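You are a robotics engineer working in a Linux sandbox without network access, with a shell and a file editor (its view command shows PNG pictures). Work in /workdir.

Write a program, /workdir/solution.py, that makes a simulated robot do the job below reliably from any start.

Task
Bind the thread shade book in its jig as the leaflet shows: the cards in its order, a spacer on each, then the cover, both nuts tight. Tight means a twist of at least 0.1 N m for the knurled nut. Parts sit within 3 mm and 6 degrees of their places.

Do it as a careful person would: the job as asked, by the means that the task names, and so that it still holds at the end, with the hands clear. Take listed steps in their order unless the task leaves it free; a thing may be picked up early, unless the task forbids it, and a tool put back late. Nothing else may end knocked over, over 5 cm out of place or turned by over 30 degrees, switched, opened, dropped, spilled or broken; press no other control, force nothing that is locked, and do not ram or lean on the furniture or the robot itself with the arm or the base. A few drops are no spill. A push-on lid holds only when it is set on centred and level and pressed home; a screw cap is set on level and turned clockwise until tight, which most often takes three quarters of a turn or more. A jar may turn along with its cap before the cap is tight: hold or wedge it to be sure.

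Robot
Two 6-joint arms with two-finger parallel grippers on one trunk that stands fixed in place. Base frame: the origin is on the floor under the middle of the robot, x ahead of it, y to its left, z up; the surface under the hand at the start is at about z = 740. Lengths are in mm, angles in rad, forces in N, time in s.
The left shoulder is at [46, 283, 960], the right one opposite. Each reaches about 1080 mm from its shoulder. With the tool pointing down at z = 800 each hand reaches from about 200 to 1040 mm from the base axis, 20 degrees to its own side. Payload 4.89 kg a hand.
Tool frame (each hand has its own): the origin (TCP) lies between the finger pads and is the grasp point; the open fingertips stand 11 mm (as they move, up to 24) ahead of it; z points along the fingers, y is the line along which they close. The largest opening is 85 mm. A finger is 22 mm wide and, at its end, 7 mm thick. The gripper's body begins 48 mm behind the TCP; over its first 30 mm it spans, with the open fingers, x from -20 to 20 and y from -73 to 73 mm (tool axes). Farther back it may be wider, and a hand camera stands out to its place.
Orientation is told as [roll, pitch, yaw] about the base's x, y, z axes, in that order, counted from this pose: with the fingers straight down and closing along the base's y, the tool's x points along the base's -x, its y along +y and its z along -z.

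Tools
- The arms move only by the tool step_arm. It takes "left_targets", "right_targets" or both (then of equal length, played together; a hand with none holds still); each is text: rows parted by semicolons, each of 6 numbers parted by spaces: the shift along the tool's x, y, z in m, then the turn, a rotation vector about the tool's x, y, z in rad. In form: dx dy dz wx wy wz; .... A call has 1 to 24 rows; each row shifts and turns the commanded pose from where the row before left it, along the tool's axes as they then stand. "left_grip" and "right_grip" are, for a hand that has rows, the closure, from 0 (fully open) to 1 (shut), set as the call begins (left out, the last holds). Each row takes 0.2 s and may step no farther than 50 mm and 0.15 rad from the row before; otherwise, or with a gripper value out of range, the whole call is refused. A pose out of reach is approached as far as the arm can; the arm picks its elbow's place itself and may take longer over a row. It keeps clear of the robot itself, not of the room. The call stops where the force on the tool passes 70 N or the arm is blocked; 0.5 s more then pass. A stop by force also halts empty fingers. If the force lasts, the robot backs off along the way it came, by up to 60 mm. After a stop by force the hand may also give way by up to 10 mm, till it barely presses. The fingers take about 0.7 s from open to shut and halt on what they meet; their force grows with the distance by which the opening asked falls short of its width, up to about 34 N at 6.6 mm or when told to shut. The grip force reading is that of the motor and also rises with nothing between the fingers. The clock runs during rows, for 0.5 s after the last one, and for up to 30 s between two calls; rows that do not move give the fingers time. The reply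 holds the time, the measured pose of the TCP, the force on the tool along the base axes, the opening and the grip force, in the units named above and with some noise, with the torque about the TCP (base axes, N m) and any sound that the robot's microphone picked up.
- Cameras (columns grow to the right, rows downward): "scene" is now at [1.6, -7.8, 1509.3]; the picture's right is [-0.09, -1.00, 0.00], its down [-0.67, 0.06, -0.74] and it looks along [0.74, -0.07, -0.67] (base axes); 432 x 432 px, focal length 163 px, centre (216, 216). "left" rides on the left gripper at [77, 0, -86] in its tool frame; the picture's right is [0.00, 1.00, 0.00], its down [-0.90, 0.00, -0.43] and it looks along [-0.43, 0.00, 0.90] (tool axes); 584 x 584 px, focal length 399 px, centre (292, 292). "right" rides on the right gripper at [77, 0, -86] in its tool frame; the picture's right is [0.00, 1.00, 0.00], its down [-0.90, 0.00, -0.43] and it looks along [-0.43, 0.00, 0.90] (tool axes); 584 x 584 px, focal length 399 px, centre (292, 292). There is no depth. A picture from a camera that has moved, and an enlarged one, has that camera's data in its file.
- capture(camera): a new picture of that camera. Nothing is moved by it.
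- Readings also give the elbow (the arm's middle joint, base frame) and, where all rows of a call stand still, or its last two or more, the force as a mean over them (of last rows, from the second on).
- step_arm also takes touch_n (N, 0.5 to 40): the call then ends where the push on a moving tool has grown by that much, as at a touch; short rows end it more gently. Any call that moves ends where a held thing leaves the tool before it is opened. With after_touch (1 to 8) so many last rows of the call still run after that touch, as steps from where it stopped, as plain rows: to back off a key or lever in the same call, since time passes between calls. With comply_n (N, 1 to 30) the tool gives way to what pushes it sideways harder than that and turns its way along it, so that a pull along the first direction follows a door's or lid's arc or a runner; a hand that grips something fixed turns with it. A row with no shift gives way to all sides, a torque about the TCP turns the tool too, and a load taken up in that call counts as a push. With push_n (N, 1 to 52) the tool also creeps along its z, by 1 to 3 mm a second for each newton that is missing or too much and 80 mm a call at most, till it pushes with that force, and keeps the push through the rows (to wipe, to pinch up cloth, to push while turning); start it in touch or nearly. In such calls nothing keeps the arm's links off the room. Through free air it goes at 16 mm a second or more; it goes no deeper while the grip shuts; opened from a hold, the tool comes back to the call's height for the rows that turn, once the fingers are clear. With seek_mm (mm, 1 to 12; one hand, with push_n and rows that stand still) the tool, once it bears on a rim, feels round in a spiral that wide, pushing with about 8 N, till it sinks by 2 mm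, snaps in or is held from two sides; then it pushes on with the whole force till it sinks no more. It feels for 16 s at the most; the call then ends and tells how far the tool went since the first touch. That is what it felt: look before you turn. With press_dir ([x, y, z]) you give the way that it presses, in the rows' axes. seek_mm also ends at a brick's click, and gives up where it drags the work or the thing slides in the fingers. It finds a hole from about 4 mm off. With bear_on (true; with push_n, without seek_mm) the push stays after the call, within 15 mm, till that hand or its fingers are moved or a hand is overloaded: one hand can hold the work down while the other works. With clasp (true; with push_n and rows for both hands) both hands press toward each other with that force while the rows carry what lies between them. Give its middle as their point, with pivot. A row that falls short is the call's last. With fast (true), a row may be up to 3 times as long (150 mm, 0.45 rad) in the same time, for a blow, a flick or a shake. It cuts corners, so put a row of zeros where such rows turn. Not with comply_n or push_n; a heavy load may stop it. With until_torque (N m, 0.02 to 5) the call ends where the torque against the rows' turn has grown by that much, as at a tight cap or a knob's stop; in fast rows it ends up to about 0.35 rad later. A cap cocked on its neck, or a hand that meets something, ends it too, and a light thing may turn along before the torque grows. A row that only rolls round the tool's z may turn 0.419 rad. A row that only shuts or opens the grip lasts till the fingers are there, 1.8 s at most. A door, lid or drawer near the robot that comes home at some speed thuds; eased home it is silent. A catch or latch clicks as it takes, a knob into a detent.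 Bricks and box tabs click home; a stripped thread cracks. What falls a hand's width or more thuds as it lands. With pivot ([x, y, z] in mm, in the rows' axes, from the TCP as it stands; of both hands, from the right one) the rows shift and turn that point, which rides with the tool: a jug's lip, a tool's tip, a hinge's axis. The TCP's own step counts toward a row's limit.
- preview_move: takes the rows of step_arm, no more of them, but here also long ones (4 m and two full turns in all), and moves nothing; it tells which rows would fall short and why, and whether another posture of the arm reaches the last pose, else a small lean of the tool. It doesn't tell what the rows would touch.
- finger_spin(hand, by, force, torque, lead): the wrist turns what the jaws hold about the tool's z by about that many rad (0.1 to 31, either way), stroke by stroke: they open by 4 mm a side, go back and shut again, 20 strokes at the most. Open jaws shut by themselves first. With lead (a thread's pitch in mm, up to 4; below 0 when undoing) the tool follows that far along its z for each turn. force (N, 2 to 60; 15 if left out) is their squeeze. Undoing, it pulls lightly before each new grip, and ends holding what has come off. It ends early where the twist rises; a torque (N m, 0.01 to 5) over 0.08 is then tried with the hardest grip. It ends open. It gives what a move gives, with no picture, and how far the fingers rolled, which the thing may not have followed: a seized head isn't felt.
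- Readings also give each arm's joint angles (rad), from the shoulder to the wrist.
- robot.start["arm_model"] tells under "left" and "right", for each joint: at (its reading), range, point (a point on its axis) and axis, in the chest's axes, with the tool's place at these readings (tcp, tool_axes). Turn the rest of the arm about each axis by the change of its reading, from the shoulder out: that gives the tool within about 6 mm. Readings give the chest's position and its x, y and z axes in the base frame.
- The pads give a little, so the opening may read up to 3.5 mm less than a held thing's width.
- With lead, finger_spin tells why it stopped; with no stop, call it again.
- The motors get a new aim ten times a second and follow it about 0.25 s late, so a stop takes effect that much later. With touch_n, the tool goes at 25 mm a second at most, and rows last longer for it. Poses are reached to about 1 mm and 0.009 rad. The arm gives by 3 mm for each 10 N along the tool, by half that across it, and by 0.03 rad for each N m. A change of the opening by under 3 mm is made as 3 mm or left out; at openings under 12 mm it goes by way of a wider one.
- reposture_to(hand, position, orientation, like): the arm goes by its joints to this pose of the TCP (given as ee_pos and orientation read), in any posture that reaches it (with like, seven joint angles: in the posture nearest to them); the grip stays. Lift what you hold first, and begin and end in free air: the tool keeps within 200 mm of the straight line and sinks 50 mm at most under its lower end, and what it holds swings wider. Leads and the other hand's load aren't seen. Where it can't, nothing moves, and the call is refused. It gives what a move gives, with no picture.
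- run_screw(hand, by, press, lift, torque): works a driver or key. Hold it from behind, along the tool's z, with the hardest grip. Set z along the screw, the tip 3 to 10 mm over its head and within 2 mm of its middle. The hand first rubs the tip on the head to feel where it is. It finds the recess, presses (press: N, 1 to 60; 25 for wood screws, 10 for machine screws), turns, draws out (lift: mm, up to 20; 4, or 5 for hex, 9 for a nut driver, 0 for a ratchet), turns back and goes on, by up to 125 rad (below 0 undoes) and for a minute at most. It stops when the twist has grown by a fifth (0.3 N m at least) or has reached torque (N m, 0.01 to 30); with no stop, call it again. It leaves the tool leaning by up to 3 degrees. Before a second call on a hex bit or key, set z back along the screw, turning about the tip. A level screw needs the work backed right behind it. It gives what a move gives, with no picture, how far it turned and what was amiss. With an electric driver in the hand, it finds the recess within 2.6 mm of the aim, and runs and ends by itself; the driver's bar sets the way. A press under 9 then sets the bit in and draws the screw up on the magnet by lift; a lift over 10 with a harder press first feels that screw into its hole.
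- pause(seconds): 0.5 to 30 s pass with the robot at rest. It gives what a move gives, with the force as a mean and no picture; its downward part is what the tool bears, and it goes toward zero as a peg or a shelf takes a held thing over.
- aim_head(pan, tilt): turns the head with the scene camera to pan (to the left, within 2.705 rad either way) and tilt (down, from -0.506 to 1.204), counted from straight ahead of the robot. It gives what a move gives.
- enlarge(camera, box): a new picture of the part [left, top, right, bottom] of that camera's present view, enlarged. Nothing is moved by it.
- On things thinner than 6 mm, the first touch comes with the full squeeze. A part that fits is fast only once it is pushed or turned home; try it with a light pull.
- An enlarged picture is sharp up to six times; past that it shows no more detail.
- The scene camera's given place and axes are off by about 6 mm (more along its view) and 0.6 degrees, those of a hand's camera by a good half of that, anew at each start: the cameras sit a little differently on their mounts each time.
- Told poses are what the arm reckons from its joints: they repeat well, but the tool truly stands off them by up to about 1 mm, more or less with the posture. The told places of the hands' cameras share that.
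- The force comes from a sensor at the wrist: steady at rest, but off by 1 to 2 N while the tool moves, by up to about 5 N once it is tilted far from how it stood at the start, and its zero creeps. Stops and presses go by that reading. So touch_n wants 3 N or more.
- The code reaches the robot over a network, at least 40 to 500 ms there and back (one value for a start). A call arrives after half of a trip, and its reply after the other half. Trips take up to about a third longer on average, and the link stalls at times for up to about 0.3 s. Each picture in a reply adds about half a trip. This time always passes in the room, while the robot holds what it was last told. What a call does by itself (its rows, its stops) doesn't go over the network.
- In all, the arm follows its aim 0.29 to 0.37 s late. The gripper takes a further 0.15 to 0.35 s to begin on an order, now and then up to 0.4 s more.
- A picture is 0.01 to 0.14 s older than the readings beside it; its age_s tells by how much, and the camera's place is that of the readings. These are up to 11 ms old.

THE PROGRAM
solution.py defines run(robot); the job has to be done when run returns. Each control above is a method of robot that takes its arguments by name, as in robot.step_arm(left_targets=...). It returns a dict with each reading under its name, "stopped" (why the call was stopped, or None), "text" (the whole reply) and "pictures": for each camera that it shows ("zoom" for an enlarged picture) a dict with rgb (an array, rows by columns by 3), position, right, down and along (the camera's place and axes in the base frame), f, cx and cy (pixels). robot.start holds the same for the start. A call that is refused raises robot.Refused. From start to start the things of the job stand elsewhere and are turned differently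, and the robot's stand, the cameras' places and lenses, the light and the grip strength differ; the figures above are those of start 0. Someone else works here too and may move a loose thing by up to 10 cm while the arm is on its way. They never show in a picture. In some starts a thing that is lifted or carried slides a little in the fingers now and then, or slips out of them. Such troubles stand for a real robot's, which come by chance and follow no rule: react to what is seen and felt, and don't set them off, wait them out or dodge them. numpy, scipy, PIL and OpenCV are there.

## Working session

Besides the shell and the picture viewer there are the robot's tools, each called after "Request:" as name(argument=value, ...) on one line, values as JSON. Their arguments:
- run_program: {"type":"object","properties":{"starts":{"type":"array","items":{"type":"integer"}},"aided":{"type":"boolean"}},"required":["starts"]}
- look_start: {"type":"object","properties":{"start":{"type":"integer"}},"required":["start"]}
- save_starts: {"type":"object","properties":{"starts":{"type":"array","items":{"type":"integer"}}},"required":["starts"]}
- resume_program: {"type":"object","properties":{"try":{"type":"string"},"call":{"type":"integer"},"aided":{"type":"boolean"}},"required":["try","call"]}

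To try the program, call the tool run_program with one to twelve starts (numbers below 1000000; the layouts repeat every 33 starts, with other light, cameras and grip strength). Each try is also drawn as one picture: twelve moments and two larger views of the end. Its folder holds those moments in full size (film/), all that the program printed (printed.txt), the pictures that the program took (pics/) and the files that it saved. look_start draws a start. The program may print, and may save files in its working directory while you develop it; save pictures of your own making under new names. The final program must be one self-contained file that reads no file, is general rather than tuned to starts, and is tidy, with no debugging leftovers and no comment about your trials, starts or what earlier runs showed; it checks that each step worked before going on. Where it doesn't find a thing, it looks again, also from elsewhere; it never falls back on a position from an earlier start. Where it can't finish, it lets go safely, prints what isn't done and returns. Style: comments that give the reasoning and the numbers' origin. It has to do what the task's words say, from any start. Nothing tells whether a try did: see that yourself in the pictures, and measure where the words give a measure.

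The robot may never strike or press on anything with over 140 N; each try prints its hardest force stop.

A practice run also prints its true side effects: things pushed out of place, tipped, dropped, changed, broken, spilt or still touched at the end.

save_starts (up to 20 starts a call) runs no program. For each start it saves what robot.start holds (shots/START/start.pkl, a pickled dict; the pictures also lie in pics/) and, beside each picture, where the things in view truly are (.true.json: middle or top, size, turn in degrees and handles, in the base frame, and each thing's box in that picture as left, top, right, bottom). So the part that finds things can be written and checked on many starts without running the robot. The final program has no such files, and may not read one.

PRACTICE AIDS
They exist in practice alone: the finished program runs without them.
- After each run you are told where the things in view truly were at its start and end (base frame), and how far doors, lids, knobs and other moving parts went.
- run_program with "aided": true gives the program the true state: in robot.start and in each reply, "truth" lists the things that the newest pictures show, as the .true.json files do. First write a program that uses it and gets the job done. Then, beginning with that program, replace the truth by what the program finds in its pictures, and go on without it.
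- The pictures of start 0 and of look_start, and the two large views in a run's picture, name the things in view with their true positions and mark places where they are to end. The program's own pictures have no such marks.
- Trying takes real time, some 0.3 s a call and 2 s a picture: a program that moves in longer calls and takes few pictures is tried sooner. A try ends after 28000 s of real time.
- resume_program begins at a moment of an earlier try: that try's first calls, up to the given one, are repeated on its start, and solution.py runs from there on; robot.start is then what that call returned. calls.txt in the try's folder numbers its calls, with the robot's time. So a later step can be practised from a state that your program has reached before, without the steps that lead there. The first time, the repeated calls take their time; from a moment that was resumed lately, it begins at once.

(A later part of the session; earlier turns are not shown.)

View /workdir/runs/012_start6/film.png

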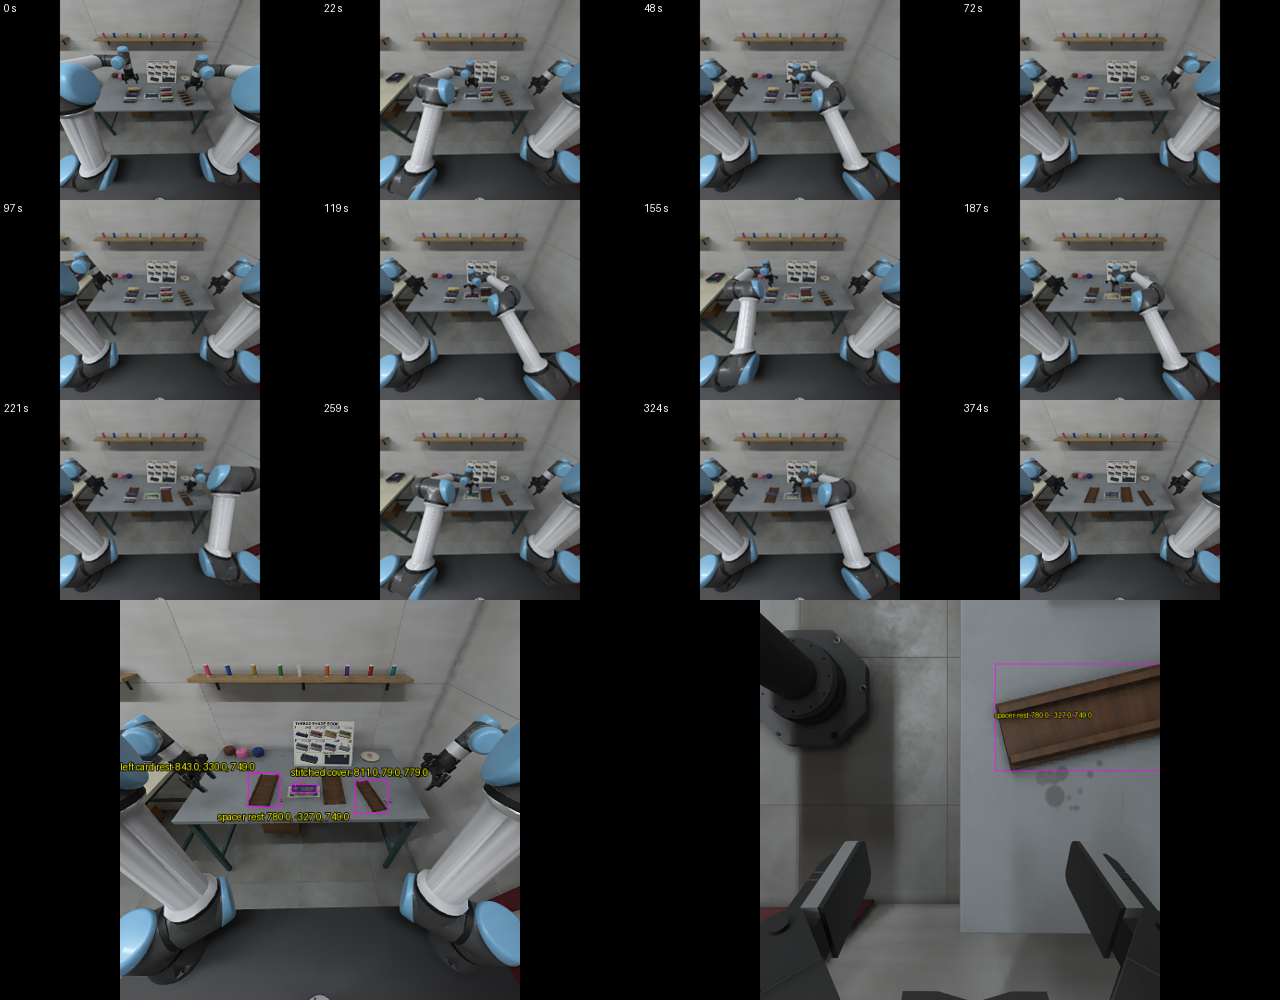

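```bash
cd /workdir && wc -l src/*.py dev/trace.py && cat src/1_core.py
```

```text
  300 src/1_core.py
   99 src/2_pic.py
   92 src/3_find.py
  161 src/4_fit.py
  356 src/6_job.py
   56 dev/trace.py
 1064 total
"""Binds the thread shade book in its jig.

Both hand cameras survey the table and are calibrated on the jig. Each card,
spacer and the cover is then gripped across its width, its two holes are
measured in the hand and lowered over the posts, and its seat is checked in a
picture. Last, the two nuts are set on the posts and spun tight.

Lengths are in mm, angles in rad, forces in N; poses are in the base frame
unless a comment says otherwise.
"""
from collections import namedtuple
from copy import copy
from functools import cached_property
from itertools import permutations, product

import cv2
import numpy as np
from scipy.ndimage import gaussian_filter1d
from scipy.optimize import least_squares
from scipy.spatial.transform import Rotation

# ---- The work, as measured in calibrated pictures ---------------------------
# A flat part's frame lies in the middle of its underside: x points across it
# to the spine, y along it, z up.
TABLE = 740.0
RAILS = TABLE + 19          # the rests carry the parts on two rails this high
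PLATE = TABLE + 9           # the jig's plate, on which the back board lies
BOARD_THICK = 4.0
POST_HEIGHT = 41.0          # from the plate to the posts' tips
SHOULDER = 31.7             # to where the plain shafts end in a small step under the thread
HALF_LENGTH = 75.0
HOLE_X, HOLE_Y, HOLE_RADIUS = 20.4, 50.0, 3.3
POST_RADIUS = 2.45
NUT_RADIUS, NUT_HEIGHT = 8.3, 13.0
THREADS_X, THREADS_TOP = 3.8, 4.2   # eight blocks of thread run from a card's fore edge to this x
COLOURS = ("red", "yellow", "green", "blue", "purple")

Shape = namedtuple("Shape", "width thick hole_x")
CARD = Shape(58.0, 2.0, HOLE_X)
SHAPES = {"spacer": Shape(17.0, 3.0, 0.0), "cover": Shape(58.0, 4.0, HOLE_X),
          **dict.fromkeys(COLOURS, CARD)}

# ---- The robot, from its description and arm model --------------------------
FINGERS_DOWN = np.diag([-1.0, 1.0, -1.0])
OPEN = 85.3
PAD = 11.0                  # half a finger's width
FULL_SPAN = 817.0           # upper arm and forearm, stretched out
EASY_SPAN = FULL_SPAN - 11  # leaves the elbow bent by a third of a radian
CLEAR = 850.0               # a TCP at this height passes 30 mm over the posts
UP = np.array([0.0, 0.0, 1.0])


class Unfinished(Exception):
    """A step that could not be done; the text says which."""


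# ---- Geometry ---------------------------------------------------------------

def about(axis, angle):
    return Rotation.from_euler(axis, angle).as_matrix()


def turn_of(vector):
    return Rotation.from_rotvec(vector).as_matrix()


def vector_of(turn):
    return Rotation.from_matrix(turn).as_rotvec()


def wrapped(angle):
    return (angle + np.pi) % (2 * np.pi) - np.pi


def norm(vectors):
    return np.linalg.norm(vectors, axis=-1)


def unit(vectors):
    return vectors / np.maximum(norm(vectors), 1e-9)[..., None]


class Pose:
    """A place p and axes R. pose @ other chains poses or carries points."""

    def __init__(self, p=(0, 0, 0), R=None):
        self.p = np.array(p, float)
        self.R = np.eye(3) if R is None else R

    def __matmul__(self, other):
        if isinstance(other, Pose):
            return Pose(self.p + self.R @ other.p, self.R @ other.R)
        return np.asarray(other, float) @ self.R.T + self.p

    def inv(self):
        return Pose(-self.R.T @ self.p, self.R.T)

    def shifted(self, shift):
        return Pose(self.p + shift, self.R)

    def raised(self, by):
        return self.shifted(by * UP)

    def at_height(self, z):
        return self.raised(z - self.p[2])

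    def nudged(self, step):
        """Shifted by step[:3] and turned by step[3:], along its own axes."""
        return self @ Pose(step[:3], turn_of(step[3:]))

    @property
    def yaw(self):
        return np.arctan2(-self.R[0, 1], self.R[1, 1])

    @property
    def tilt(self):
        return np.arccos(np.clip(self.R[2, 2], -1, 1))


def level(p, yaw=0.0):
    return Pose(p, about("z", yaw))


def crosswise(side, lean):
    """Tool axes that close along x and lean over to +y (side 1) or -y (side
    -1), with the camera on the high side."""
    return about("x", -side * lean) @ about("z", side * np.pi / 2) @ FINGERS_DOWN


def lean_and_roll(tool):
    """A tool's axes as a turn about the vertical (roll) from fingers down,
    followed by a turn about a level axis (lean, a rotation vector)."""
    lean = unit(np.cross(tool.R[:, 2], UP)) * (np.pi - tool.tilt)
    return lean, Pose(R=turn_of(-lean) @ tool.R).yaw


def tip_reach(gap):
    """How far the fingertips stand ahead of the TCP: they swing on 57 mm links,
    from 11 mm when open to 25 mm when nearly shut."""
    return np.sqrt(57.15 ** 2 - (gap / 2 - 5.6) ** 2) - 32.15


# ---- Arm --------------------------------------------------------------------

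class Arm:
    """One arm with its gripper and camera.

    step_arm takes steps from the commanded pose, which the robot doesn't tell
    and follows only to about half a millimetre. A small Kalman filter keeps
    that pose (self.aim) from the readings, so errors don't pile up.
    """

    def __init__(self, robot, side):
        self.robot, self.side = robot, side
        self.sign = 1 if side == "left" else -1
        self.reply = robot.start
        self.aim = self.pose
        self.doubt = np.diag([1.0] * 3 + [0.005 ** 2] * 3)
        self.shoulder = (np.array(robot.start["chest position"])
                         + robot.start["arm_model"][side]["point"][0])
        self.mount = self.pose.inv() @ told_pose(robot.start["pictures"][side])
        self.correction = Pose()    # from the camera's told pose to its true one
        self.white = None           # the table's colour in this camera

    def reading(self, name):
        return self.reply[f"{self.side}_{name}"]

    @property
    def pose(self):
        turn = Rotation.from_euler("xyz", self.reading("orientation")).as_matrix()
        return Pose(self.reading("ee_pos"), turn @ FINGERS_DOWN)

    @property
    def gap(self):
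        return self.reading("finger_gap")

    def heading(self, point):
        """The direction of the plane in which the arm works to bring its wrist
        to a point; that plane passes the shoulder's axis 134 mm inside."""
        x, y = (point - self.shoulder)[:2]
        return np.arctan2(y, x) + self.sign * np.arcsin(min(1, 134 / np.hypot(x, y)))

    def twist(self, pose):
        """About the last joint's angle at a pose."""
        return wrapped(pose.yaw - self.heading(pose @ (0, 0, -242)))

    def span(self, pose):
        """What upper arm and forearm must span for a pose. The wrist's last
        two links measure 100 and 242 mm; the last joint ends at 3.05 rad."""
        if abs(self.twist(pose)) > 2.8:
            return np.inf
        wrist = pose @ (0, 0, -242)
        out, across, _ = about("z", self.heading(wrist)).T
        link = unit(np.cross(pose.R[:, 2], across))
        rest = wrist - 100 * link * np.sign(link @ out) - self.shoulder
        return np.hypot(rest @ out, rest[2])

    def reaches(self, *poses, limit=EASY_SPAN):
        return all(self.span(pose) <= limit for pose in poses)

    def move(self, *poses, gap=None, step=45.0, settle=0, **options):
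        """Goes through the poses in straight lines, and rests for some rows.
        Returns why the robot stopped early, or None."""
        if gap is not None:
            options[f"{self.side}_grip"] = float(np.clip(1 - gap / OPEN, 0, 1))
        goals = [*poses, *poses[-1:] * settle]
        while goals:
            way = self._way(goals, step)
            way, goals = way[:25], way[25:]     # a call has 24 rows at most
            steps = [a.inv() @ b for a, b in zip(way, way[1:])]
            rows = ";".join(" ".join(f"{v:.7f}" for v in (*s.p / 1000, *vector_of(s.R))) for s in steps)
            self.take(self.robot.step_arm(**{f"{self.side}_targets": rows}, **options), way[-1])
            if self.reply["stopped"]:
                return self.reply["stopped"]
            miss = way[-1].inv() @ self.pose
            if "push_n" not in options and (norm(miss.p) > 5 or norm(vector_of(miss.R)) > 0.05):
                return "fell short"
        return None

    def _way(self, goals, step):
        """The poses from the present aim through the goals, a row apart. Lean
        and roll change separately, so that the wrist moves about straight too
        and stays within reach."""
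        way = [self.aim]
        for goal in goals:
            start = way[-1]
            (lean, roll), (end_lean, end_roll) = lean_and_roll(start), lean_and_roll(goal)
            # The roll goes the way round that the last joint allows.
            swing = end_roll - roll
            swing += 2 * np.pi * round((self.twist(goal) - self.twist(start) - swing) / (2 * np.pi))
            count = max(norm(goal.p - start.p) / step, (abs(swing) + norm(end_lean - lean)) / 0.14, 1)
            for t in np.linspace(0, 1, int(np.ceil(count - 0.01)) + 1)[1:]:
                way.append(Pose(start.p + t * (goal.p - start.p),
                                turn_of(lean + t * (end_lean - lean)) @ about("z", roll + t * swing) @ FINGERS_DOWN))
        return way

    def take(self, reply, goal=None):
        """Takes in a reply, and with it what it says of the commanded pose."""
        self.reply = reply
        pose, goal = self.pose, goal or self.aim
        # Rows run along the tool's axes, so an error in turn grows into one in place.
        carry = np.eye(6)
        carry[:3, 3:] = np.cross(np.eye(3), goal.p - self.aim.p).T
        doubt = carry @ self.doubt @ carry.T + np.diag([0.08 ** 2] * 3 + [0.0003 ** 2] * 3)
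        error = np.r_[pose.p - goal.p, vector_of(pose.R @ goal.R.T)]
        noise = np.diag([0.4 ** 2] * 3 + [0.003 ** 2] * 3)
        for block in (slice(0, 3), slice(3, 6)):
            e = error[block]
            unlikely = e @ np.linalg.solve((doubt + noise)[block, block], e) > 16
            if unlikely or (reply["stopped"] and block.start == 0):
                doubt[block, block] += 100 * np.outer(e, e) + noise[block, block]
        gain = doubt @ np.linalg.inv(doubt + noise)
        change = gain @ error
        self.aim = Pose(goal.p + change[:3], turn_of(change[3:]) @ goal.R)
        self.doubt = (np.eye(6) - gain) @ doubt

    def travel(self, goal, clear=CLEAR, **options):
        """Goes to a pose by way of a height at which the TCP clears the work."""
        start = self.aim
        over = [pose.at_height(clear) for pose in (start, goal) if pose.p[2] < clear - 1]
        return self.move(*over, goal, settle=1, **options)

    def place(self, goal, within=0.35):
        """Goes to a nearby pose, and corrects till the reading agrees."""
        aim = goal
        for _ in range(4):
            stopped = self.move(aim, step=15, settle=1)
            miss = np.r_[goal.p - self.pose.p, vector_of(goal.R @ self.pose.R.T)]
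            if stopped or (norm(miss[:2]) < within and norm(miss[3:]) < within / HOLE_Y):
                break
            aim = Pose(self.aim.p + miss[:3], turn_of(miss[3:]) @ self.aim.R)
        return stopped

    def grip(self, gap):
        """Opens or shuts the fingers; a row at rest lasts till they are there."""
        return self.move(self.aim, gap=gap)

    def aimed_at(self, point, distance, axes):
        """The tool pose with these axes whose camera faces a point."""
        return Pose(point - axes @ (self.mount @ (0, 0, distance)), axes)

    def view_of(self, point, distance, side=None):
        """A pose from which the camera looks down on a point, slanting forward
        no more than the reach needs. The camera is tilted by 0.44 on the hand."""
        for slant in np.arange(0, 0.9, 0.1):
            pose = self.aimed_at(point, distance, about("y", -slant) @ crosswise(side or self.sign, 0.44))
            if self.reaches(pose):
                break
        return pose

    def park(self):
        self.travel(Pose((600, 470 * self.sign, 1000), crosswise(self.sign, 0.44)), gap=OPEN)

    def picture(self):
        shot = self.robot.capture(camera=self.side)["pictures"][self.side]
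        picture = Picture(shot, self.white, self.correction, self.pose, self.gap)
        self.white = picture.white
        return picture
```

```bash
cd /workdir && cat src/2_pic.py src/3_find.py
```

```text
# ---- Pictures ---------------------------------------------------------------

def told_pose(shot):
    axes = np.array([shot["right"], shot["down"], shot["along"]]).T
    return Pose(shot["position"], Rotation.from_matrix(axes).as_matrix())


def gripper_boxes(gap):
    """Corners, in the tool frame, of boxes that enclose what the hand camera
    sees of its own gripper: the body, and a finger and its links on each side."""
    inner, tip = gap / 2, tip_reach(gap)
    boxes = [product((-30, 30), (-45, 45), (-75, -60.5))]
    for side in (1, -1):
        boxes.append([*product((-PAD, PAD), (side * inner, side * (inner + 7)), [tip]),
                      *product((-PAD, PAD), (side * inner, side * (inner + 15)), [tip - 39])])
        boxes.append([*product((-15, 15), (side * (inner + 1), side * (inner + 27)), [tip - 33]),
                      *product((-20, 20), (side * inner, side * (inner + 27)), [tip - 50]),
                      *product((-20, 20), (side * min(inner, 5), side * 73), [-70])])
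        boxes.append([*product((-6, 6), (side * (inner + 20), side * (inner + 32)), [tip - 38]),
                      *product((-6, 6), (side * 30, side * 75), [-60, -35])])
    return [np.array(list(box), float) for box in boxes]


def ramp(values, zero, one):
    return np.clip((values - zero) / (one - zero), 0, 1)


class Picture:
    """A camera's picture with its geometry and its colour classes."""

    def __init__(self, shot, white=None, correction=Pose(), tool=None, gap=None):
        self.rgb = shot["rgb"].astype(np.float32)
        self.f = shot["f"]
        self.centre = np.array([shot["cx"], shot["cy"]]) - 0.5
        self.camera = told_pose(shot) @ correction
        self.tool, self.gap = tool, gap
        self.white = self._table_colour() if white is None else white

    def project(self, points, camera=None):
        camera = camera or self.camera
        local = (points - camera.p) @ camera.R
        return local[..., :2] / np.maximum(local[..., 2:], 1) * self.f + self.centre

    def on_plane(self, pixels, z):
        """Where the rays of these pixels meet the height z."""
        flat = (np.asarray(pixels, float) - self.centre) / self.f
        rays = np.concatenate([flat, np.ones_like(flat[..., :1])], -1) @ self.camera.R.T
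        return self.camera.p + rays * (z - self.camera.p[2]) / np.minimum(rays[..., 2:], -1e-3)

    @staticmethod
    def sample(image, pixels):
        """The image's values at an array of pixels; zero outside it."""
        count = pixels.size // 2
        grid = np.zeros((count // 256 + 1, 256, 2), np.float32)     # remap wants short rows
        grid.reshape(-1, 2)[:count] = np.clip(pixels, -9, 9999).reshape(-1, 2)
        values = cv2.remap(image, grid, None, cv2.INTER_LINEAR).reshape(-1, *image.shape[2:])
        return values[:count].reshape(pixels.shape[:-1] + image.shape[2:])

    @cached_property
    def free(self):
        """1 where the view is clear of the own gripper and the picture's rim."""
        hidden = np.ones(self.rgb.shape[:2], np.uint8)
        hidden[2:-2, 2:-2] = 0
        if self.tool:
            for box in gripper_boxes(self.gap):
                corners = np.clip(self.project(self.tool @ box), -5000, 5000)
                cv2.fillConvexPoly(hidden, cv2.convexHull(np.int32(np.round(corners))), 1)
        return 1 - cv2.dilate(hidden, np.ones((5, 5))).astype(np.float32)

    def sees(self, points):
        return self.sample(self.free, self.project(points)) > 0.9

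    def _table_colour(self):
        """The grey table fills most of the work area, so the median there
        gives the camera's colour cast."""
        grid = np.stack(np.meshgrid(np.arange(680, 1080, 5), np.arange(-700, 700, 5), [TABLE]), -1)[:, :, 0]
        colours = self.sample(self.rgb, self.project(grid))[self.sees(grid)] + 1
        cast = np.median(colours / colours.mean(1, keepdims=True), axis=0)
        return (cast * np.median(colours.mean(1))).astype(np.float32)

    @cached_property
    def classes(self):
        """For each kind of surface, how well (0 to 1) each pixel's colour fits
        it. Shadows change the brightness a lot, so hue and saturation decide."""
        balanced = (cv2.GaussianBlur(self.rgb, (0, 0), 1.0) + 3) / (self.white + 3)
        hue, saturation, value = cv2.split(cv2.cvtColor(balanced, cv2.COLOR_RGB2HSV))

        def near(degrees, within):
            return ramp(abs((hue - degrees + 180) % 360 - 180), within + 6, within)

        vivid = ramp(saturation, 0.13, 0.23)
        return {"red": near(350, 15) * vivid,
                "yellow": near(44, 10) * ramp(saturation, 0.27, 0.38),
                "green": near(128, 30) * vivid,
                "blue": near(222, 16) * vivid,
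                "purple": near(272, 18) * vivid,
                "pale": (near(50, 20) * ramp(saturation, 0.04, 0.07) * ramp(saturation, 0.26, 0.2)
                         * ramp(value, 0.3, 0.5)),
                "table": ramp(saturation, 0.09, 0.05) * ramp(value, 0.3, 0.45)}
# ---- Finding things by their colours ----------------------------------------

def dots(xs, ys, z):
    return np.array(list(product(xs, ys, [z])), float)


def ring(radius, z, count=12):
    angles = np.arange(count) * 2 * np.pi / count
    return np.c_[radius * np.cos(angles), radius * np.sin(angles), np.full(count, z)]


def card_template(colour):
    blocks = np.r_[-72, np.arange(-47.5, 48, 19), 72]
    return [(colour, True, dots((-26, 0), blocks, 4)),
            (colour, False, np.r_[dots([-33], blocks[::2], 4), dots((-22, -4), [-79], 4)]),
            (colour, False, np.r_[dots([8], blocks[1::2], 4), dots((-22, -4), [79], 4)]),
            ("pale", True, dots((14, 26), (-72, -60, -30, 0, 30, 60, 72), 2))]


# For each thing, groups of points in its frame that do or don't show a class.
# They lie 3 to 4 mm inside or outside its edges.
LENGTHWISE = np.linspace(-72, 72, 8)
ROUND_BOARD = np.r_[dots((-33, 33), LENGTHWISE[1::2], 3), dots((-20, 0, 20), (-79, 79), 3)]
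TEMPLATES = {
    **{colour: card_template(colour) for colour in COLOURS},
    "cover": [("blue", True, np.r_[dots((-26.5, 14, 26), LENGTHWISE, 3), dots((-10, 5), (-72, 72), 3)]),
              ("blue", False, ROUND_BOARD),
              ("red", True, ring(4.5, 3, 8) + (-1.5, 51, 0))],      # the stitched flower
    "spacer": [("pale", True, dots((-5.5, 5.5), LENGTHWISE, 3)),
               ("pale", False, dots([-11.5], LENGTHWISE, 3)),
               ("pale", False, dots([11.5], LENGTHWISE, 3)),
               ("pale", False, dots((-4, 4), (-79, 79), 3))],
    "nut": [("yellow", True, ring(5.5, NUT_HEIGHT, 8)),
            ("yellow", False, ring(14, NUT_HEIGHT / 2)),
            ("yellow", False, ring(21, NUT_HEIGHT / 2))],
    "jig": [("blue", True, dots((-26, 0, 10), LENGTHWISE, 3)),
            ("blue", False, ROUND_BOARD),
            ("pale", True, np.r_[dots((-44, 44), LENGTHWISE, 0), dots((-30, 30), (-92, 92), 0)])],
}


def likeness(picture, kind, places, turns):
    """How well (0 to 1) the picture shows the thing at each of many poses.
    Hidden points count as half right."""
    total = 1
    for name, shown, points in TEMPLATES[kind]:
        pixels = picture.project(points @ turns.transpose(0, 2, 1) + places[:, None])
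        seen = picture.sample(picture.free, pixels)
        hits = picture.sample(picture.classes[name], pixels)
        total = total * (seen * (hits if shown else 1 - hits) + (1 - seen) / 2).mean(1)
    return total


def climb(picture, kind, pose, spread):
    """The best-fitting pose near a guess, and its likeness. Random poses are
    drawn round the best tenth so far; spread is given along the thing's axes."""
    random = np.random.default_rng(0)
    middle, spread = np.zeros(6), np.array(spread, float)
    for _ in range(6):
        steps = middle + spread * random.normal(size=(400, 6))
        scores = likeness(picture, kind, pose @ steps[:, :3], pose.R @ turn_of(steps[:, 3:]))
        best = np.argsort(scores)[-40:]
        middle, spread = steps[best].mean(0), 1.2 * steps[best].std(0)
    return pose.nudged(middle), scores[best].mean()


def detect(picture, kind, z):
    """The things of a kind that lie about level at height z: (likeness, pose),
    the best first."""
    name, _, points = TEMPLATES[kind][0]
    centre = points.mean(0)
    spots = dots(np.arange(600, 1130, 4), np.arange(-720, 720, 4), z + centre[2])
    pixels = picture.project(spots)
    spots = spots[picture.sample(picture.classes[name] * picture.free, pixels) > 0.5]
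    if not len(spots):
        return []
    turn = {"nut": 0.1, "spacer": np.pi}.get(kind, 2 * np.pi)
    yaws = np.arange(-turn / 2, turn / 2, 0.12)
    scores = np.array([likeness(picture, kind, spots - R @ centre, np.tile(R, (len(spots), 1, 1)))
                       for R in about("z", yaws[:, None])])
    yaws, scores = yaws[scores.argmax(0)], scores.max(0)
    found = []
    while scores.max() > 0.3:
        best = scores.argmax()
        guess = level(spots[best], yaws[best]) @ Pose(-centre)
        pose, score = climb(picture, kind, guess, (3, 3, 0, 0, 0, 0) if kind == "nut" else (3, 4, 6, 0, 0, 0.05))
        found.append((score, pose))
        reach = (15, 15) if kind == "nut" else (12, 110) if kind == "spacer" else (45, 110)
        scores[(abs(guess.inv() @ spots - centre)[:, :2] < reach).all(1)] = 0
    return sorted(found, key=lambda item: -item[0])
```

```bash
cd /workdir && cat src/4_fit.py
```

```text
# ---- Measuring things by their edges ----------------------------------------
# A thing's walls are rows of x, y, the outward direction (two numbers), bottom,
# top and a flag for the walls of holes.

def wall(start, end, count, bottom, top):
    """A straight wall with the material on its left."""
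    start, end = np.array(start, float), np.array(end, float)
    along = unit(end - start)
    points = start + ((np.arange(count) + 0.5) / count)[:, None] * (end - start)
    return np.c_[points, np.tile([along[1], -along[0], bottom, top, 0], (count, 1))]


def round_wall(x, y, radius, count, top):
    """A round wall; with a radius below zero, that of a hole."""
    out = ring(1, 0, count)[:, :2]
    return np.c_[(x, y) + radius * out, out, np.tile([0, top, radius < 0], (count, 1))]


def part_walls(kind):
    width, thick, hole_x = SHAPES[kind]
    x, y = width / 2, HALF_LENGTH - 0.15
    bare = THREADS_X + 3 if kind in COLOURS else 1.5 - x    # where the bare ends begin
    walls = [wall((x, 2 - y), (x, y - 2), 20, 0, thick),
             wall((x - 1.5, y), (bare, y), 8, 0, thick), wall((bare, -y), (x - 1.5, -y), 8, 0, thick),
             *(round_wall(hole_x, end, -HOLE_RADIUS, 20, thick) for end in (-HOLE_Y, HOLE_Y))]
    if kind not in COLOURS:
        return np.vstack(walls + [wall((-x, y - 2), (-x, 2 - y), 20, 0, thick)])
    for middle in np.arange(-66.5, 67, 19):
        low, high = middle - 8.15, middle + 8.15
        walls += [wall((THREADS_X, low), (THREADS_X, high), 2, thick, THREADS_TOP),
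                  wall((-x, high), (-x, low), 2, 0, THREADS_TOP),
                  wall((0, high), (-x, high), 1, thick, THREADS_TOP),
                  wall((-x, low), (0, low), 1, thick, THREADS_TOP)]
    return np.vstack(walls)


WALLS = {
    **{kind: part_walls(kind) for kind in SHAPES},
    "nut": round_wall(0, 0, NUT_RADIUS, 32, NUT_HEIGHT),
    # The back board's long sides, and its ends between the jig's corner brackets.
    "jig": np.vstack([wall((29 * s, -56 * s), (29 * s, 56 * s), 20, 1.7, 3.9) for s in (1, -1)]
                     + [wall((10 * s, 74.8 * s), (-10 * s, 74.8 * s), 8, 1.7, 3.9) for s in (1, -1)]),
}


def post_outline(eye, bottom):
    """The two posts' flanks from a height up, and the far side of their tips,
    which are chamfered down to a radius of 1.5 mm over the last 2 mm."""
    points, along = [], []
    for foot in dots([HOLE_X], (-HOLE_Y, HOLE_Y), 0):
        sight = (foot - eye) * (1, 1, 0) / (eye[2] - POST_HEIGHT)
        for angle in np.linspace(-np.pi / 2, np.pi / 2, 9):
            out = about("z", angle) @ unit(sight)
            rims = [POST_RADIUS * out + (POST_HEIGHT - 2) * UP, 1.5 * out + POST_HEIGHT * UP]
            points.append(foot + max(rims, key=lambda rim: rim @ out + rim[2] * (sight @ out)))
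            along.append(np.cross(UP, out))
        for side, z in product((1, -1), np.linspace(bottom, POST_HEIGHT - 3, 6)):
            points.append(foot + side * POST_RADIUS * unit(np.cross(UP, sight)) + z * UP)
            along.append(UP)
    return np.array(points), np.array(along), np.ones(len(points), bool)


def outline(kind, eye):
    """Points on a thing's outline as seen from an eye in its frame, the
    outline's direction there, and whether they belong to a hole or post.

    A wall that faces the eye ends at its bottom edge, any other at its top
    edge. Where much of a facing wall shows, its two edges are easily mixed up,
    so it is left out.
    """
    if kind == "posts":
        return post_outline(eye, POST_HEIGHT - 6)
    x, y, out_x, out_y, bottom, top, key = WALLS[kind].T
    shown = ((eye[0] - x) * out_x + (eye[1] - y) * out_y) / max(eye[2], 1) * (top - bottom)
    lines = np.c_[x, y, np.where(shown > 0, bottom, top)], np.c_[-out_y, out_x, 0 * x], key > 0
    if kind == "jig":
        return [np.concatenate(pair) for pair in zip(lines, post_outline(eye, 8))]
    return [line[shown < 0.6] for line in lines]


def find_edges(picture, points, along, reach):
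    """Looks up to reach mm to either side of outline points for the picture's
    edge. Returns its pixels, its normals, and where one was found."""
    pixels = picture.project(points)
    tangent = unit(picture.project(points + 0.1 * along) - pixels)
    normal = tangent[:, ::-1] * (1, -1)
    reach = np.clip(reach * picture.f / norm(points - picture.camera.p), 1.5, 20)[:, None]
    offsets = np.arange(-reach.max() - 3, reach.max() + 3, 0.5)
    lines = pixels[:, None] + offsets[:, None] * normal[:, None]
    profile = sum(picture.sample(picture.rgb, lines + k * tangent[:, None]) for k in (-1, 0, 1)) / 3
    slope = 2 * norm(gaussian_filter1d(profile, 1.5, axis=1, order=1))      # grey levels a pixel
    peak = (slope >= np.roll(slope, 1, 1)) & (slope >= np.roll(slope, -1, 1)) & (slope > 2.5)
    merit = (peak * np.sqrt(slope) * np.exp(-(offsets / reach) ** 2) * (abs(offsets) <= reach)
             * (picture.sample(picture.free, lines) > 0.9))
    best, rows = merit.argmax(1).clip(1, len(offsets) - 2), np.arange(len(points))
    before, at, after = (slope[rows, best + k] for k in (-1, 0, 1))
    offset = offsets[best] + 0.25 * (before - after) / np.minimum(before - 2 * at + after, -1e-6)
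    return pixels + offset[:, None] * normal, normal, merit[rows, best] > 0


Fit = namedtuple("Fit", "pose share correction")


def fit(pictures, kind, guess, doubt, start=None, reach=3.0):
    """Fits a thing's outline to the edges in pictures of one camera.

    doubt is the guess's standard deviation along and about its own axes; with
    six more numbers, the camera's place on its mount is fitted too. The share
    tells how much of the visible outline lies within a pixel of an edge; holes
    or posts make up half of it.
    """
    steps = np.zeros(len(doubt)) if start is None else start    # in units of doubt

    def state(steps):
        change = np.r_[steps * doubt, np.zeros(12 - len(doubt))]
        return guess.nudged(change[:6]), Pose().nudged(change[6:])

    def misses(steps):
        pose, correction = state(steps)
        return np.concatenate([((picture.project(pose @ points, picture.camera @ correction) - edge)
                                * normal).sum(1) for picture, points, edge, normal in matches])

    def cost(steps):
        miss = misses(steps)
        return np.r_[np.sign(miss) * np.sqrt(np.log1p((miss / soft) ** 2)) * soft / 0.3, steps]

    for reach in np.geomspace(reach, 0.7, 5):
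        pose, correction = state(steps)
        matches, keys, visible = [], [], []
        for picture in pictures:
            seen = copy(picture)
            seen.camera = picture.camera @ correction
            points, along, key = outline(kind, pose.inv() @ seen.camera.p)
            edge, normal, found = find_edges(seen, pose @ points, along @ pose.R.T, reach)
            matches.append((picture, points[found], edge[found], normal[found]))
            keys += list(key[found])
            visible += list(key[seen.sees(pose @ points) | found])
        soft = reach        # misses over this many pixels count less and less
        steps = least_squares(cost, steps, max_nfev=6).x
    met = np.array(keys, bool)[abs(misses(steps)) < 1]
    shares = [(met == flag).sum() / max(visible.count(flag), 8) for flag in set(key)]
    pose, correction = state(steps)
    return Fit(pose, np.mean(shares), correction)


def measure(picture, kind, guess, doubt, tries=25):
    """The best fit round a guess. It starts from the guess, then from where
    the colours put the thing, then at random, till one explains the edges."""
    doubt, random = np.array(doubt), np.random.default_rng(0)
    best = fit([picture], kind, guess, doubt, reach=2)
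    for attempt in range(tries):
        if best.share > 0.88:
            break
        start = random.normal(size=6)
        if attempt == 0:
            step = guess.inv() @ climb(picture, kind, guess, 1.5 * doubt)[0]
            start = np.r_[step.p, vector_of(step.R)] / doubt
        best = max(best, fit([picture], kind, guess, doubt, start), key=lambda result: result.share)
    return best
```

```bash
cd /workdir && cat src/6_job.py; cat dev/build.sh dev/tr.sh
```

```text
# ---- The job ----------------------------------------------------------------

# Survey points: y, and the side to which the hand leans. From 430 mm a view
# covers 315 mm away from that side and 55 toward it, up to the fingers, so each
# 150 mm part shows whole in one of them.
STATIONS = {"left": ((260, 1), (440, 1), (380, -1)), "right": ((-130, -1), (-330, -1), (-280, 1))}
LEANS = np.radians([0, 10, 20, 28, 35])
HOVER = 60.0                # from this high over its grasp the camera sees a part whole
ROUGH = np.array([3, 3, 3, 0.03, 0.03, 0.04])       # doubt of a part's place in the survey
SLIDE = np.array([0.7, 4, 2.5, 0.08, 0.04, 0.015])  # doubt of a part's place in the fingers
FINGER_ROOM = 14.0          # a 7 mm finger, opened by 4 mm, and 3 mm to spare


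def grasp_on(kind, side, lean, depth):
    """The tool's pose in a part's frame: across its width, with the pads' low
    corners at a depth under it. It grips 10 mm off the middle, away from the
    camera, so that both holes stay in view and the pads pass between the rails."""
    axes = crosswise(side, lean)
    tips = np.array([0, 10 * side, PAD * np.sin(lean) - depth])
    return Pose(tips - axes[:, 2] * tip_reach(SHAPES[kind].width), axes)


def hook_on(kind, lean):
    """The tool's pose in a part's frame with both fingertips 3 mm behind its
    far edge, leaning forward, and their opening. They stand between a card
    rest's rails (at 50 mm) or outside the spacer rest's (at 32 mm)."""
    width, thick, _ = SHAPES[kind]
    gap = OPEN if kind == "spacer" else 56.0
    axes = about("y", -lean) @ FINGERS_DOWN
    corner = np.array([width / 2 + 3 + (4 + thick) * np.tan(lean), 0, -4])
    return Pose(corner - axes @ (PAD, 0, tip_reach(gap)), axes), gap


def pad_room(kind):
    """How high over a part's seat the pads stay: clear of the layer below, or
    of the threads beside a spacer."""
    return 0.5 + (THREADS_TOP - CARD.thick) * (kind == "spacer")


def pad_corners(gap):
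    return dots((-PAD, PAD), (-gap / 2, gap / 2), tip_reach(gap))


def resting(pose, within=2.5):
    """A measured pose, made exact where it agrees with lying on the rails or
    the table."""
    for z in (RAILS, TABLE):
        if abs(pose.p[2] - z) < within and pose.tilt < 0.025 * within:
            return level(pose.p, pose.yaw).at_height(z)
    return pose


def sightings(picture, kind):
    """The things of a kind in a picture, as (merit, pose): found by their
    colours and confirmed by their edges."""
    found = []
    for score, pose in detect(picture, kind, TABLE if kind == "nut" else RAILS - 3):
        if kind == "nut":
            if score > 0.7:
                found.append((score, pose))
            continue
        pose, share, _ = measure(picture, kind, pose, ROUGH * (1, 1, 3, 1, 1, 1), 2)
        if share > 0.8 and score > 0.35:
            if kind == "spacer" and abs(pose.yaw) > np.pi / 2:      # it has no front
                pose = pose @ level((0, 0, 0), np.pi)
            found.append((score + share, resting(pose, 5)))
    return found


class Binder:
    """Does the job, and keeps what has been seen and done so far."""

    def __init__(self, robot):
        self.robot = robot
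        self.arms = [Arm(robot, "left"), Arm(robot, "right")]
        self.working = None     # the one arm that isn't parked
        self.jig = {}           # the jig's pose as each arm reckons it
        self.places = {}        # for each kind, the poses of the loose things
        self.height = BOARD_THICK   # of the stack, over the plate

    def use(self, arm):
        """Only one arm at a time is over the work."""
        if self.working not in (None, arm):
            self.working.park()
        self.working = arm

    # -- Looking --

    def views(self):
        """Pictures from all survey points, the working arm's first."""
        for arm in sorted(self.arms, key=lambda arm: arm is not self.working):
            self.use(arm)
            for y, side in STATIONS[arm.side]:
                arm.travel(arm.view_of(np.array([860, y, TABLE]), 430, side), gap=OPEN)
                yield arm.picture()

    def find_jig(self):
        for picture in self.views():
            for score, pose in detect(picture, "jig", PLATE):
                if score > 0.75:
                    # Board and plate look alike after half a turn; the posts don't.
                    both = [measure(picture, "jig", pose @ level((0, 0, 0), turn), ROUGH, 0) for turn in (0, np.pi)]
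                    pose = max(both, key=lambda result: result.share).pose
                    return level(pose.p, pose.yaw).at_height(PLATE)
        raise Unfinished("the jig was not found")

    def calibrate(self, arm, jig):
        """Finds the camera's true place on the hand, which is told only to
        several mm, and the jig's pose. Views that differ by a roll of the hand
        tell the two apart; the last view is taken in the working posture."""
        self.use(arm)
        poses = []
        for roll in (1, 0, -1):
            for slant in np.arange(0, 0.8, 0.05):
                axes = (about("z", arm.heading(jig.p)) @ about("y", -slant) @ FINGERS_DOWN
                        @ about("z", roll * arm.sign * np.pi / 2))
                pose = Pose(jig.p - 125 * axes[:, 2], axes)
                if arm.reaches(pose):
                    break
            poses.append(pose)
        seat = jig @ Pose((HOLE_X, 0, POST_HEIGHT + 25))
        grasps = [seat @ grasp_on("spacer", arm.sign, lean, 0) for lean in LEANS]
        poses.append(next((pose for pose in grasps if arm.reaches(pose)), poses[0]))
        pictures = []
        for pose in poses:
            arm.travel(pose, gap=OPEN)
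            pictures.append(arm.picture())

        # The colours give a first estimate, near enough for the edges to take over.
        doubt = np.r_[10, 10, 0.4, 0.002, 0.002, 0.05, 4, 4, 6, 0.01, 0.01, 0.01]
        corners = dots((-29, 29), (-HALF_LENGTH, HALF_LENGTH), BOARD_THICK)
        shown = [picture.project(climb(picture, "jig", jig, (8, 8, 5, 0, 0, 0.03))[0] @ corners)
                 for picture in pictures]

        def cost(steps):
            pose, change = jig.nudged((steps * doubt)[:6]), (steps * doubt)[6:]
            misses = [picture.project(pose @ corners, picture.camera.nudged(change)) - pixels
                      for picture, pixels in zip(pictures, shown)]
            return np.r_[np.ravel(misses) / 3, steps]

        start = least_squares(cost, np.zeros(12), loss="soft_l1").x
        result = fit(pictures, "jig", jig, doubt, start, reach=4)
        if result.share < 0.7:
            return False
        arm.correction = arm.correction @ result.correction
        pictures[-1].camera = pictures[-1].camera @ result.correction
        self.jig[arm] = level(result.pose.p, result.pose.yaw)
        self.sight_posts(arm, pictures[-1])
        return True

    def sight_posts(self, arm, picture):
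        """Updates the jig's pose from the posts' tips. What the arm reckons is
        off by up to 1 mm with its posture, so this is done near the one in
        which it threads."""
        result = fit([picture], "posts", self.jig[arm], np.array([0.5, 0.5, 0.2, 0, 0, 0.005]), reach=1.5)
        if result.share > 0.8:
            self.jig[arm] = result.pose

    def survey(self, kinds):
        """Finds the loose things of these kinds anew."""
        found = {kind: [] for kind in kinds}
        for picture in self.views():
            for kind in kinds:
                found[kind] += sightings(picture, kind)
        for kind in kinds:
            self.places[kind] = []
            for _, pose in sorted(found[kind], key=lambda item: -item[0]):
                if all(norm((pose.p - other.p)[:2]) > 12 for other in self.places[kind]):
                    self.places[kind].append(pose)

    def next_place(self, kind):
        if not self.places.get(kind):
            self.survey([kind])
        if not self.places[kind]:
            raise Unfinished(f"no {kind} was found")
        return min(self.places[kind], key=lambda pose: pose.p[0]) if kind == "spacer" else self.places[kind][0]

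    def confirm(self, arm, kind, place, hover, gap):
        """Measures a part from over it. None if it isn't there any more."""
        self.use(arm)
        arm.travel(hover, gap=gap)
        found = measure(arm.picture(), kind, place, ROUGH, 6)
        if found.share < 0.7:
            self.places[kind] = []
            return None
        pose = resting(found.pose)
        self.places[kind] = [pose if other is place else other for other in self.places[kind]]
        return pose

    # -- Cards, spacers and cover --

    def seat(self, arm, kind):
        """Where the next part belongs."""
        return self.jig[arm] @ Pose((HOLE_X - SHAPES[kind].hole_x, 0, self.height))

    def arms_for(self, place):
        """Both arms, the one on the place's side of the jig first."""
        return sorted(self.arms, key=lambda arm: arm.sign * (self.jig[arm].p[1] - place.p[1]))

    def plan(self, kind, place, leans=LEANS):
        """The arm and the most upright grasp that reach both part and jig."""
        # The top layers must pass the posts' shoulders before the pads land on the stack.
        depth = np.clip(SHOULDER - 1.2 - self.height - pad_room(kind), 1, 4)
        for arm, lean in product(self.arms_for(place), leans):
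            grasp = grasp_on(kind, arm.sign, lean, depth)
            pick, put = place @ grasp, self.seat(arm, kind) @ grasp
            if arm.reaches(pick, pick.raised(HOVER), put, put.raised(HOVER)):
                return arm, grasp
        return None

    def draw_nearer(self, kind, place, by):
        """Slides a part along its rails toward the robot, after any part that
        would leave no room for a finger."""
        for other_kind in SHAPES:
            for other in self.places.get(other_kind, []):
                x, y, _ = place.inv() @ other.p
                room = -x - (SHAPES[kind].width + SHAPES[other_kind].width) / 2
                if other is not place and x < 0 and abs(y) < 100 and room - by < FINGER_ROOM - 1:
                    return self.draw_nearer(other_kind, other, by + FINGER_ROOM - room)
        arm = self.arms_for(place)[0]
        for lean in np.radians([15, 20, 25, 30, 35]):
            hook, gap = hook_on(kind, lean)
            if arm.reaches(place @ hook, (place @ hook).raised(HOVER)):
                break
        place = self.confirm(arm, kind, place, (place @ hook).raised(HOVER), gap)
        if place is None:
            return
        if not arm.move(place @ hook, step=15, touch_n=6):
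            arm.move(place @ Pose((-by - 3, 0, 0)) @ hook, step=15, touch_n=10)
            arm.move(arm.aim.shifted(3 * place.R[:, 0]))
        drawn = resting(arm.pose @ hook.inv())
        self.places[kind] = [drawn if other is place else other for other in self.places[kind]]
        arm.move(arm.aim.raised(HOVER))

    def pick(self, kind):
        """Takes the next part of a kind. Returns the arm and the part's pose
        in its tool frame, or None if only a step toward that was done."""
        place = self.next_place(kind)
        if not self.plan(kind, place):
            by = next((by for by in range(5, 160, 5) if self.plan(kind, place @ Pose((4 - by, 0, 0)))), None)
            if by is None:
                raise Unfinished(f"the {kind} is out of reach")
            self.draw_nearer(kind, place, by)
            return None
        arm, grasp = self.plan(kind, place)
        width = SHAPES[kind].width
        seen = self.confirm(arm, kind, place, (place @ grasp).raised(HOVER), width + 8)
        if seen is None or not arm.reaches(seen @ grasp, limit=EASY_SPAN + 4):
            return None
        arm.move((seen @ grasp).raised(12))
        if not arm.move(seen @ grasp, step=6, touch_n=6):
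            arm.grip(0)
            if abs(arm.gap - width) < 3.5:
                self.places[kind].remove(seen)
                hold = arm.pose.inv() @ seen
                return arm, hold.shifted((0, -hold.p[1], 0))    # the fingers centre it
            arm.grip(width + 8)
        arm.move(arm.aim.raised(HOVER))
        return None

    def held(self, arm, kind, hold):
        """The held part's pose in the tool frame, measured anew."""
        return arm.pose.inv() @ measure(arm.picture(), kind, arm.pose @ hold, SLIDE).pose

    def thread(self, arm, kind, hold):
        """Brings the held part's holes over the posts and lowers it to just
        over its seat. False if the part is lost or won't go on."""
        seat, (width, _, hole_x) = self.seat(arm, kind), SHAPES[kind]
        tips, shoulder = self.jig[arm].p[2] + POST_HEIGHT, self.jig[arm].p[2] + SHOULDER

        def tool_for(z):
            return seat.at_height(z) @ hold.inv()

        def hole_heights():
            return (arm.pose @ hold @ dots([hole_x], (-HOLE_Y, HOLE_Y), 0))[:, 2]

        if arm.travel(tool_for(tips + 14), clear=tool_for(tips + 14).p[2], step=30):
            return False
        for _ in range(4):
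            hold = self.held(arm, kind, hold)
            if arm.gap < width - 4 or arm.place(tool_for(tips + 3)):
                return False
            depth = -(hold.inv() @ pad_corners(width))[:, 2].min()
            low = seat.p[2] + max(depth + pad_room(kind), 1)
            arm.move(arm.aim.raised(low - tips - 3), step=5, touch_n=5)
            hold = self.held(arm, kind, hold)
            # A hole that missed its post has stayed up on the tip.
            if hole_heights().max() < tips - 4:
                break
            if arm.move(arm.aim.raised(tips + 12 - hole_heights().min()), step=10):
                return False
        else:
            return False
        # The holes have only 0.8 mm of play on the shafts, about what the arm
        # errs by. One that has caught on a shoulder comes off it in a small circle.
        for radius in (0.7, 1.1, 1.5):
            z = hole_heights().max()
            if z < max(shoulder - 1.5, low + 0.7):
                break
            circle = np.tile(ring(radius, 0, 8), (2, 1)) - np.outer(np.linspace(0, min(2.5, z - low), 16), UP)
            arm.move(*(tool_for(z).shifted(shift) for shift in circle), touch_n=12)
            arm.move(tool_for(low), step=5, touch_n=5)
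        return arm.gap > width - 4

    def seated(self, arm, kind):
        """Whether the part lies flat on the stack. One that hangs on the posts
        is noted as the next to be picked."""
        seat, picture = self.seat(arm, kind), arm.picture()
        self.sight_posts(arm, picture)
        found = measure(picture, kind, seat, np.array([0.7, 0.7, 1.5, 0.02, 0.02, 0.01]), 3)
        off = seat.inv() @ found.pose
        if found.share > 0.6 and norm(off.p) < 2.5 and norm(vector_of(off.R)) < 0.05:
            return True
        self.places[kind] = [found.pose] if found.share > 0.7 else []
        return False

    def add(self, kind):
        """Puts the next part on the stack."""
        for _ in range(14):
            taken = self.pick(kind)
            if taken is None:
                continue
            arm, hold = taken
            threaded = self.thread(arm, kind, hold)
            arm.grip(SHAPES[kind].width + 8)
            arm.move(arm.aim.raised(12), step=12)
            arm.travel(arm.aim.at_height(CLEAR - 10), clear=0, gap=OPEN)
            if threaded and self.seated(arm, kind):
                self.height += SHAPES[kind].thick
                return
            if not threaded:
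                self.places[kind] = []
        raise Unfinished(f"the {kind} could not be put on the posts")

    def bind(self):
        for arm in self.arms:
            arm.park()
        jig = self.find_jig()
        for arm in self.arms:
            if not (self.calibrate(arm, jig) or self.calibrate(arm, jig)):
                raise Unfinished(f"the {arm.side} camera could not be calibrated on the jig")
        self.survey([*SHAPES, "nut"])
        for colour in COLOURS:
            self.add(colour)
            self.add("spacer")
        self.add("cover")


def run(robot):
    binder = Binder(robot)
    try:
        binder.bind()
    except Unfinished as reason:
        print(f"Not done: {reason}.")
    for arm in binder.arms:
        arm.park()
cd /workdir; if [ "$1" = final ]; then cat src/*.py > solution.py; else cat src/*.py dev/trace.py $1 > solution.py; fi; python3 -m py_compile solution.py && wc -l solution.py
# compact trace: $1 run prefix, $2 grep pattern
f=$(ls -d /workdir/runs/$1* | tail -1); sed 's/  */ /g; s/\.\([0-9]\)0\b/.\1/g; s/stopped in row/row/; s/ t0\.000//g; s/ (\(left\|right\) hand)//; s/the force on the tool changed.*/touch/' $f/trace.txt | grep -E "${2:-.}" | cut -c1-${3:-170}
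```

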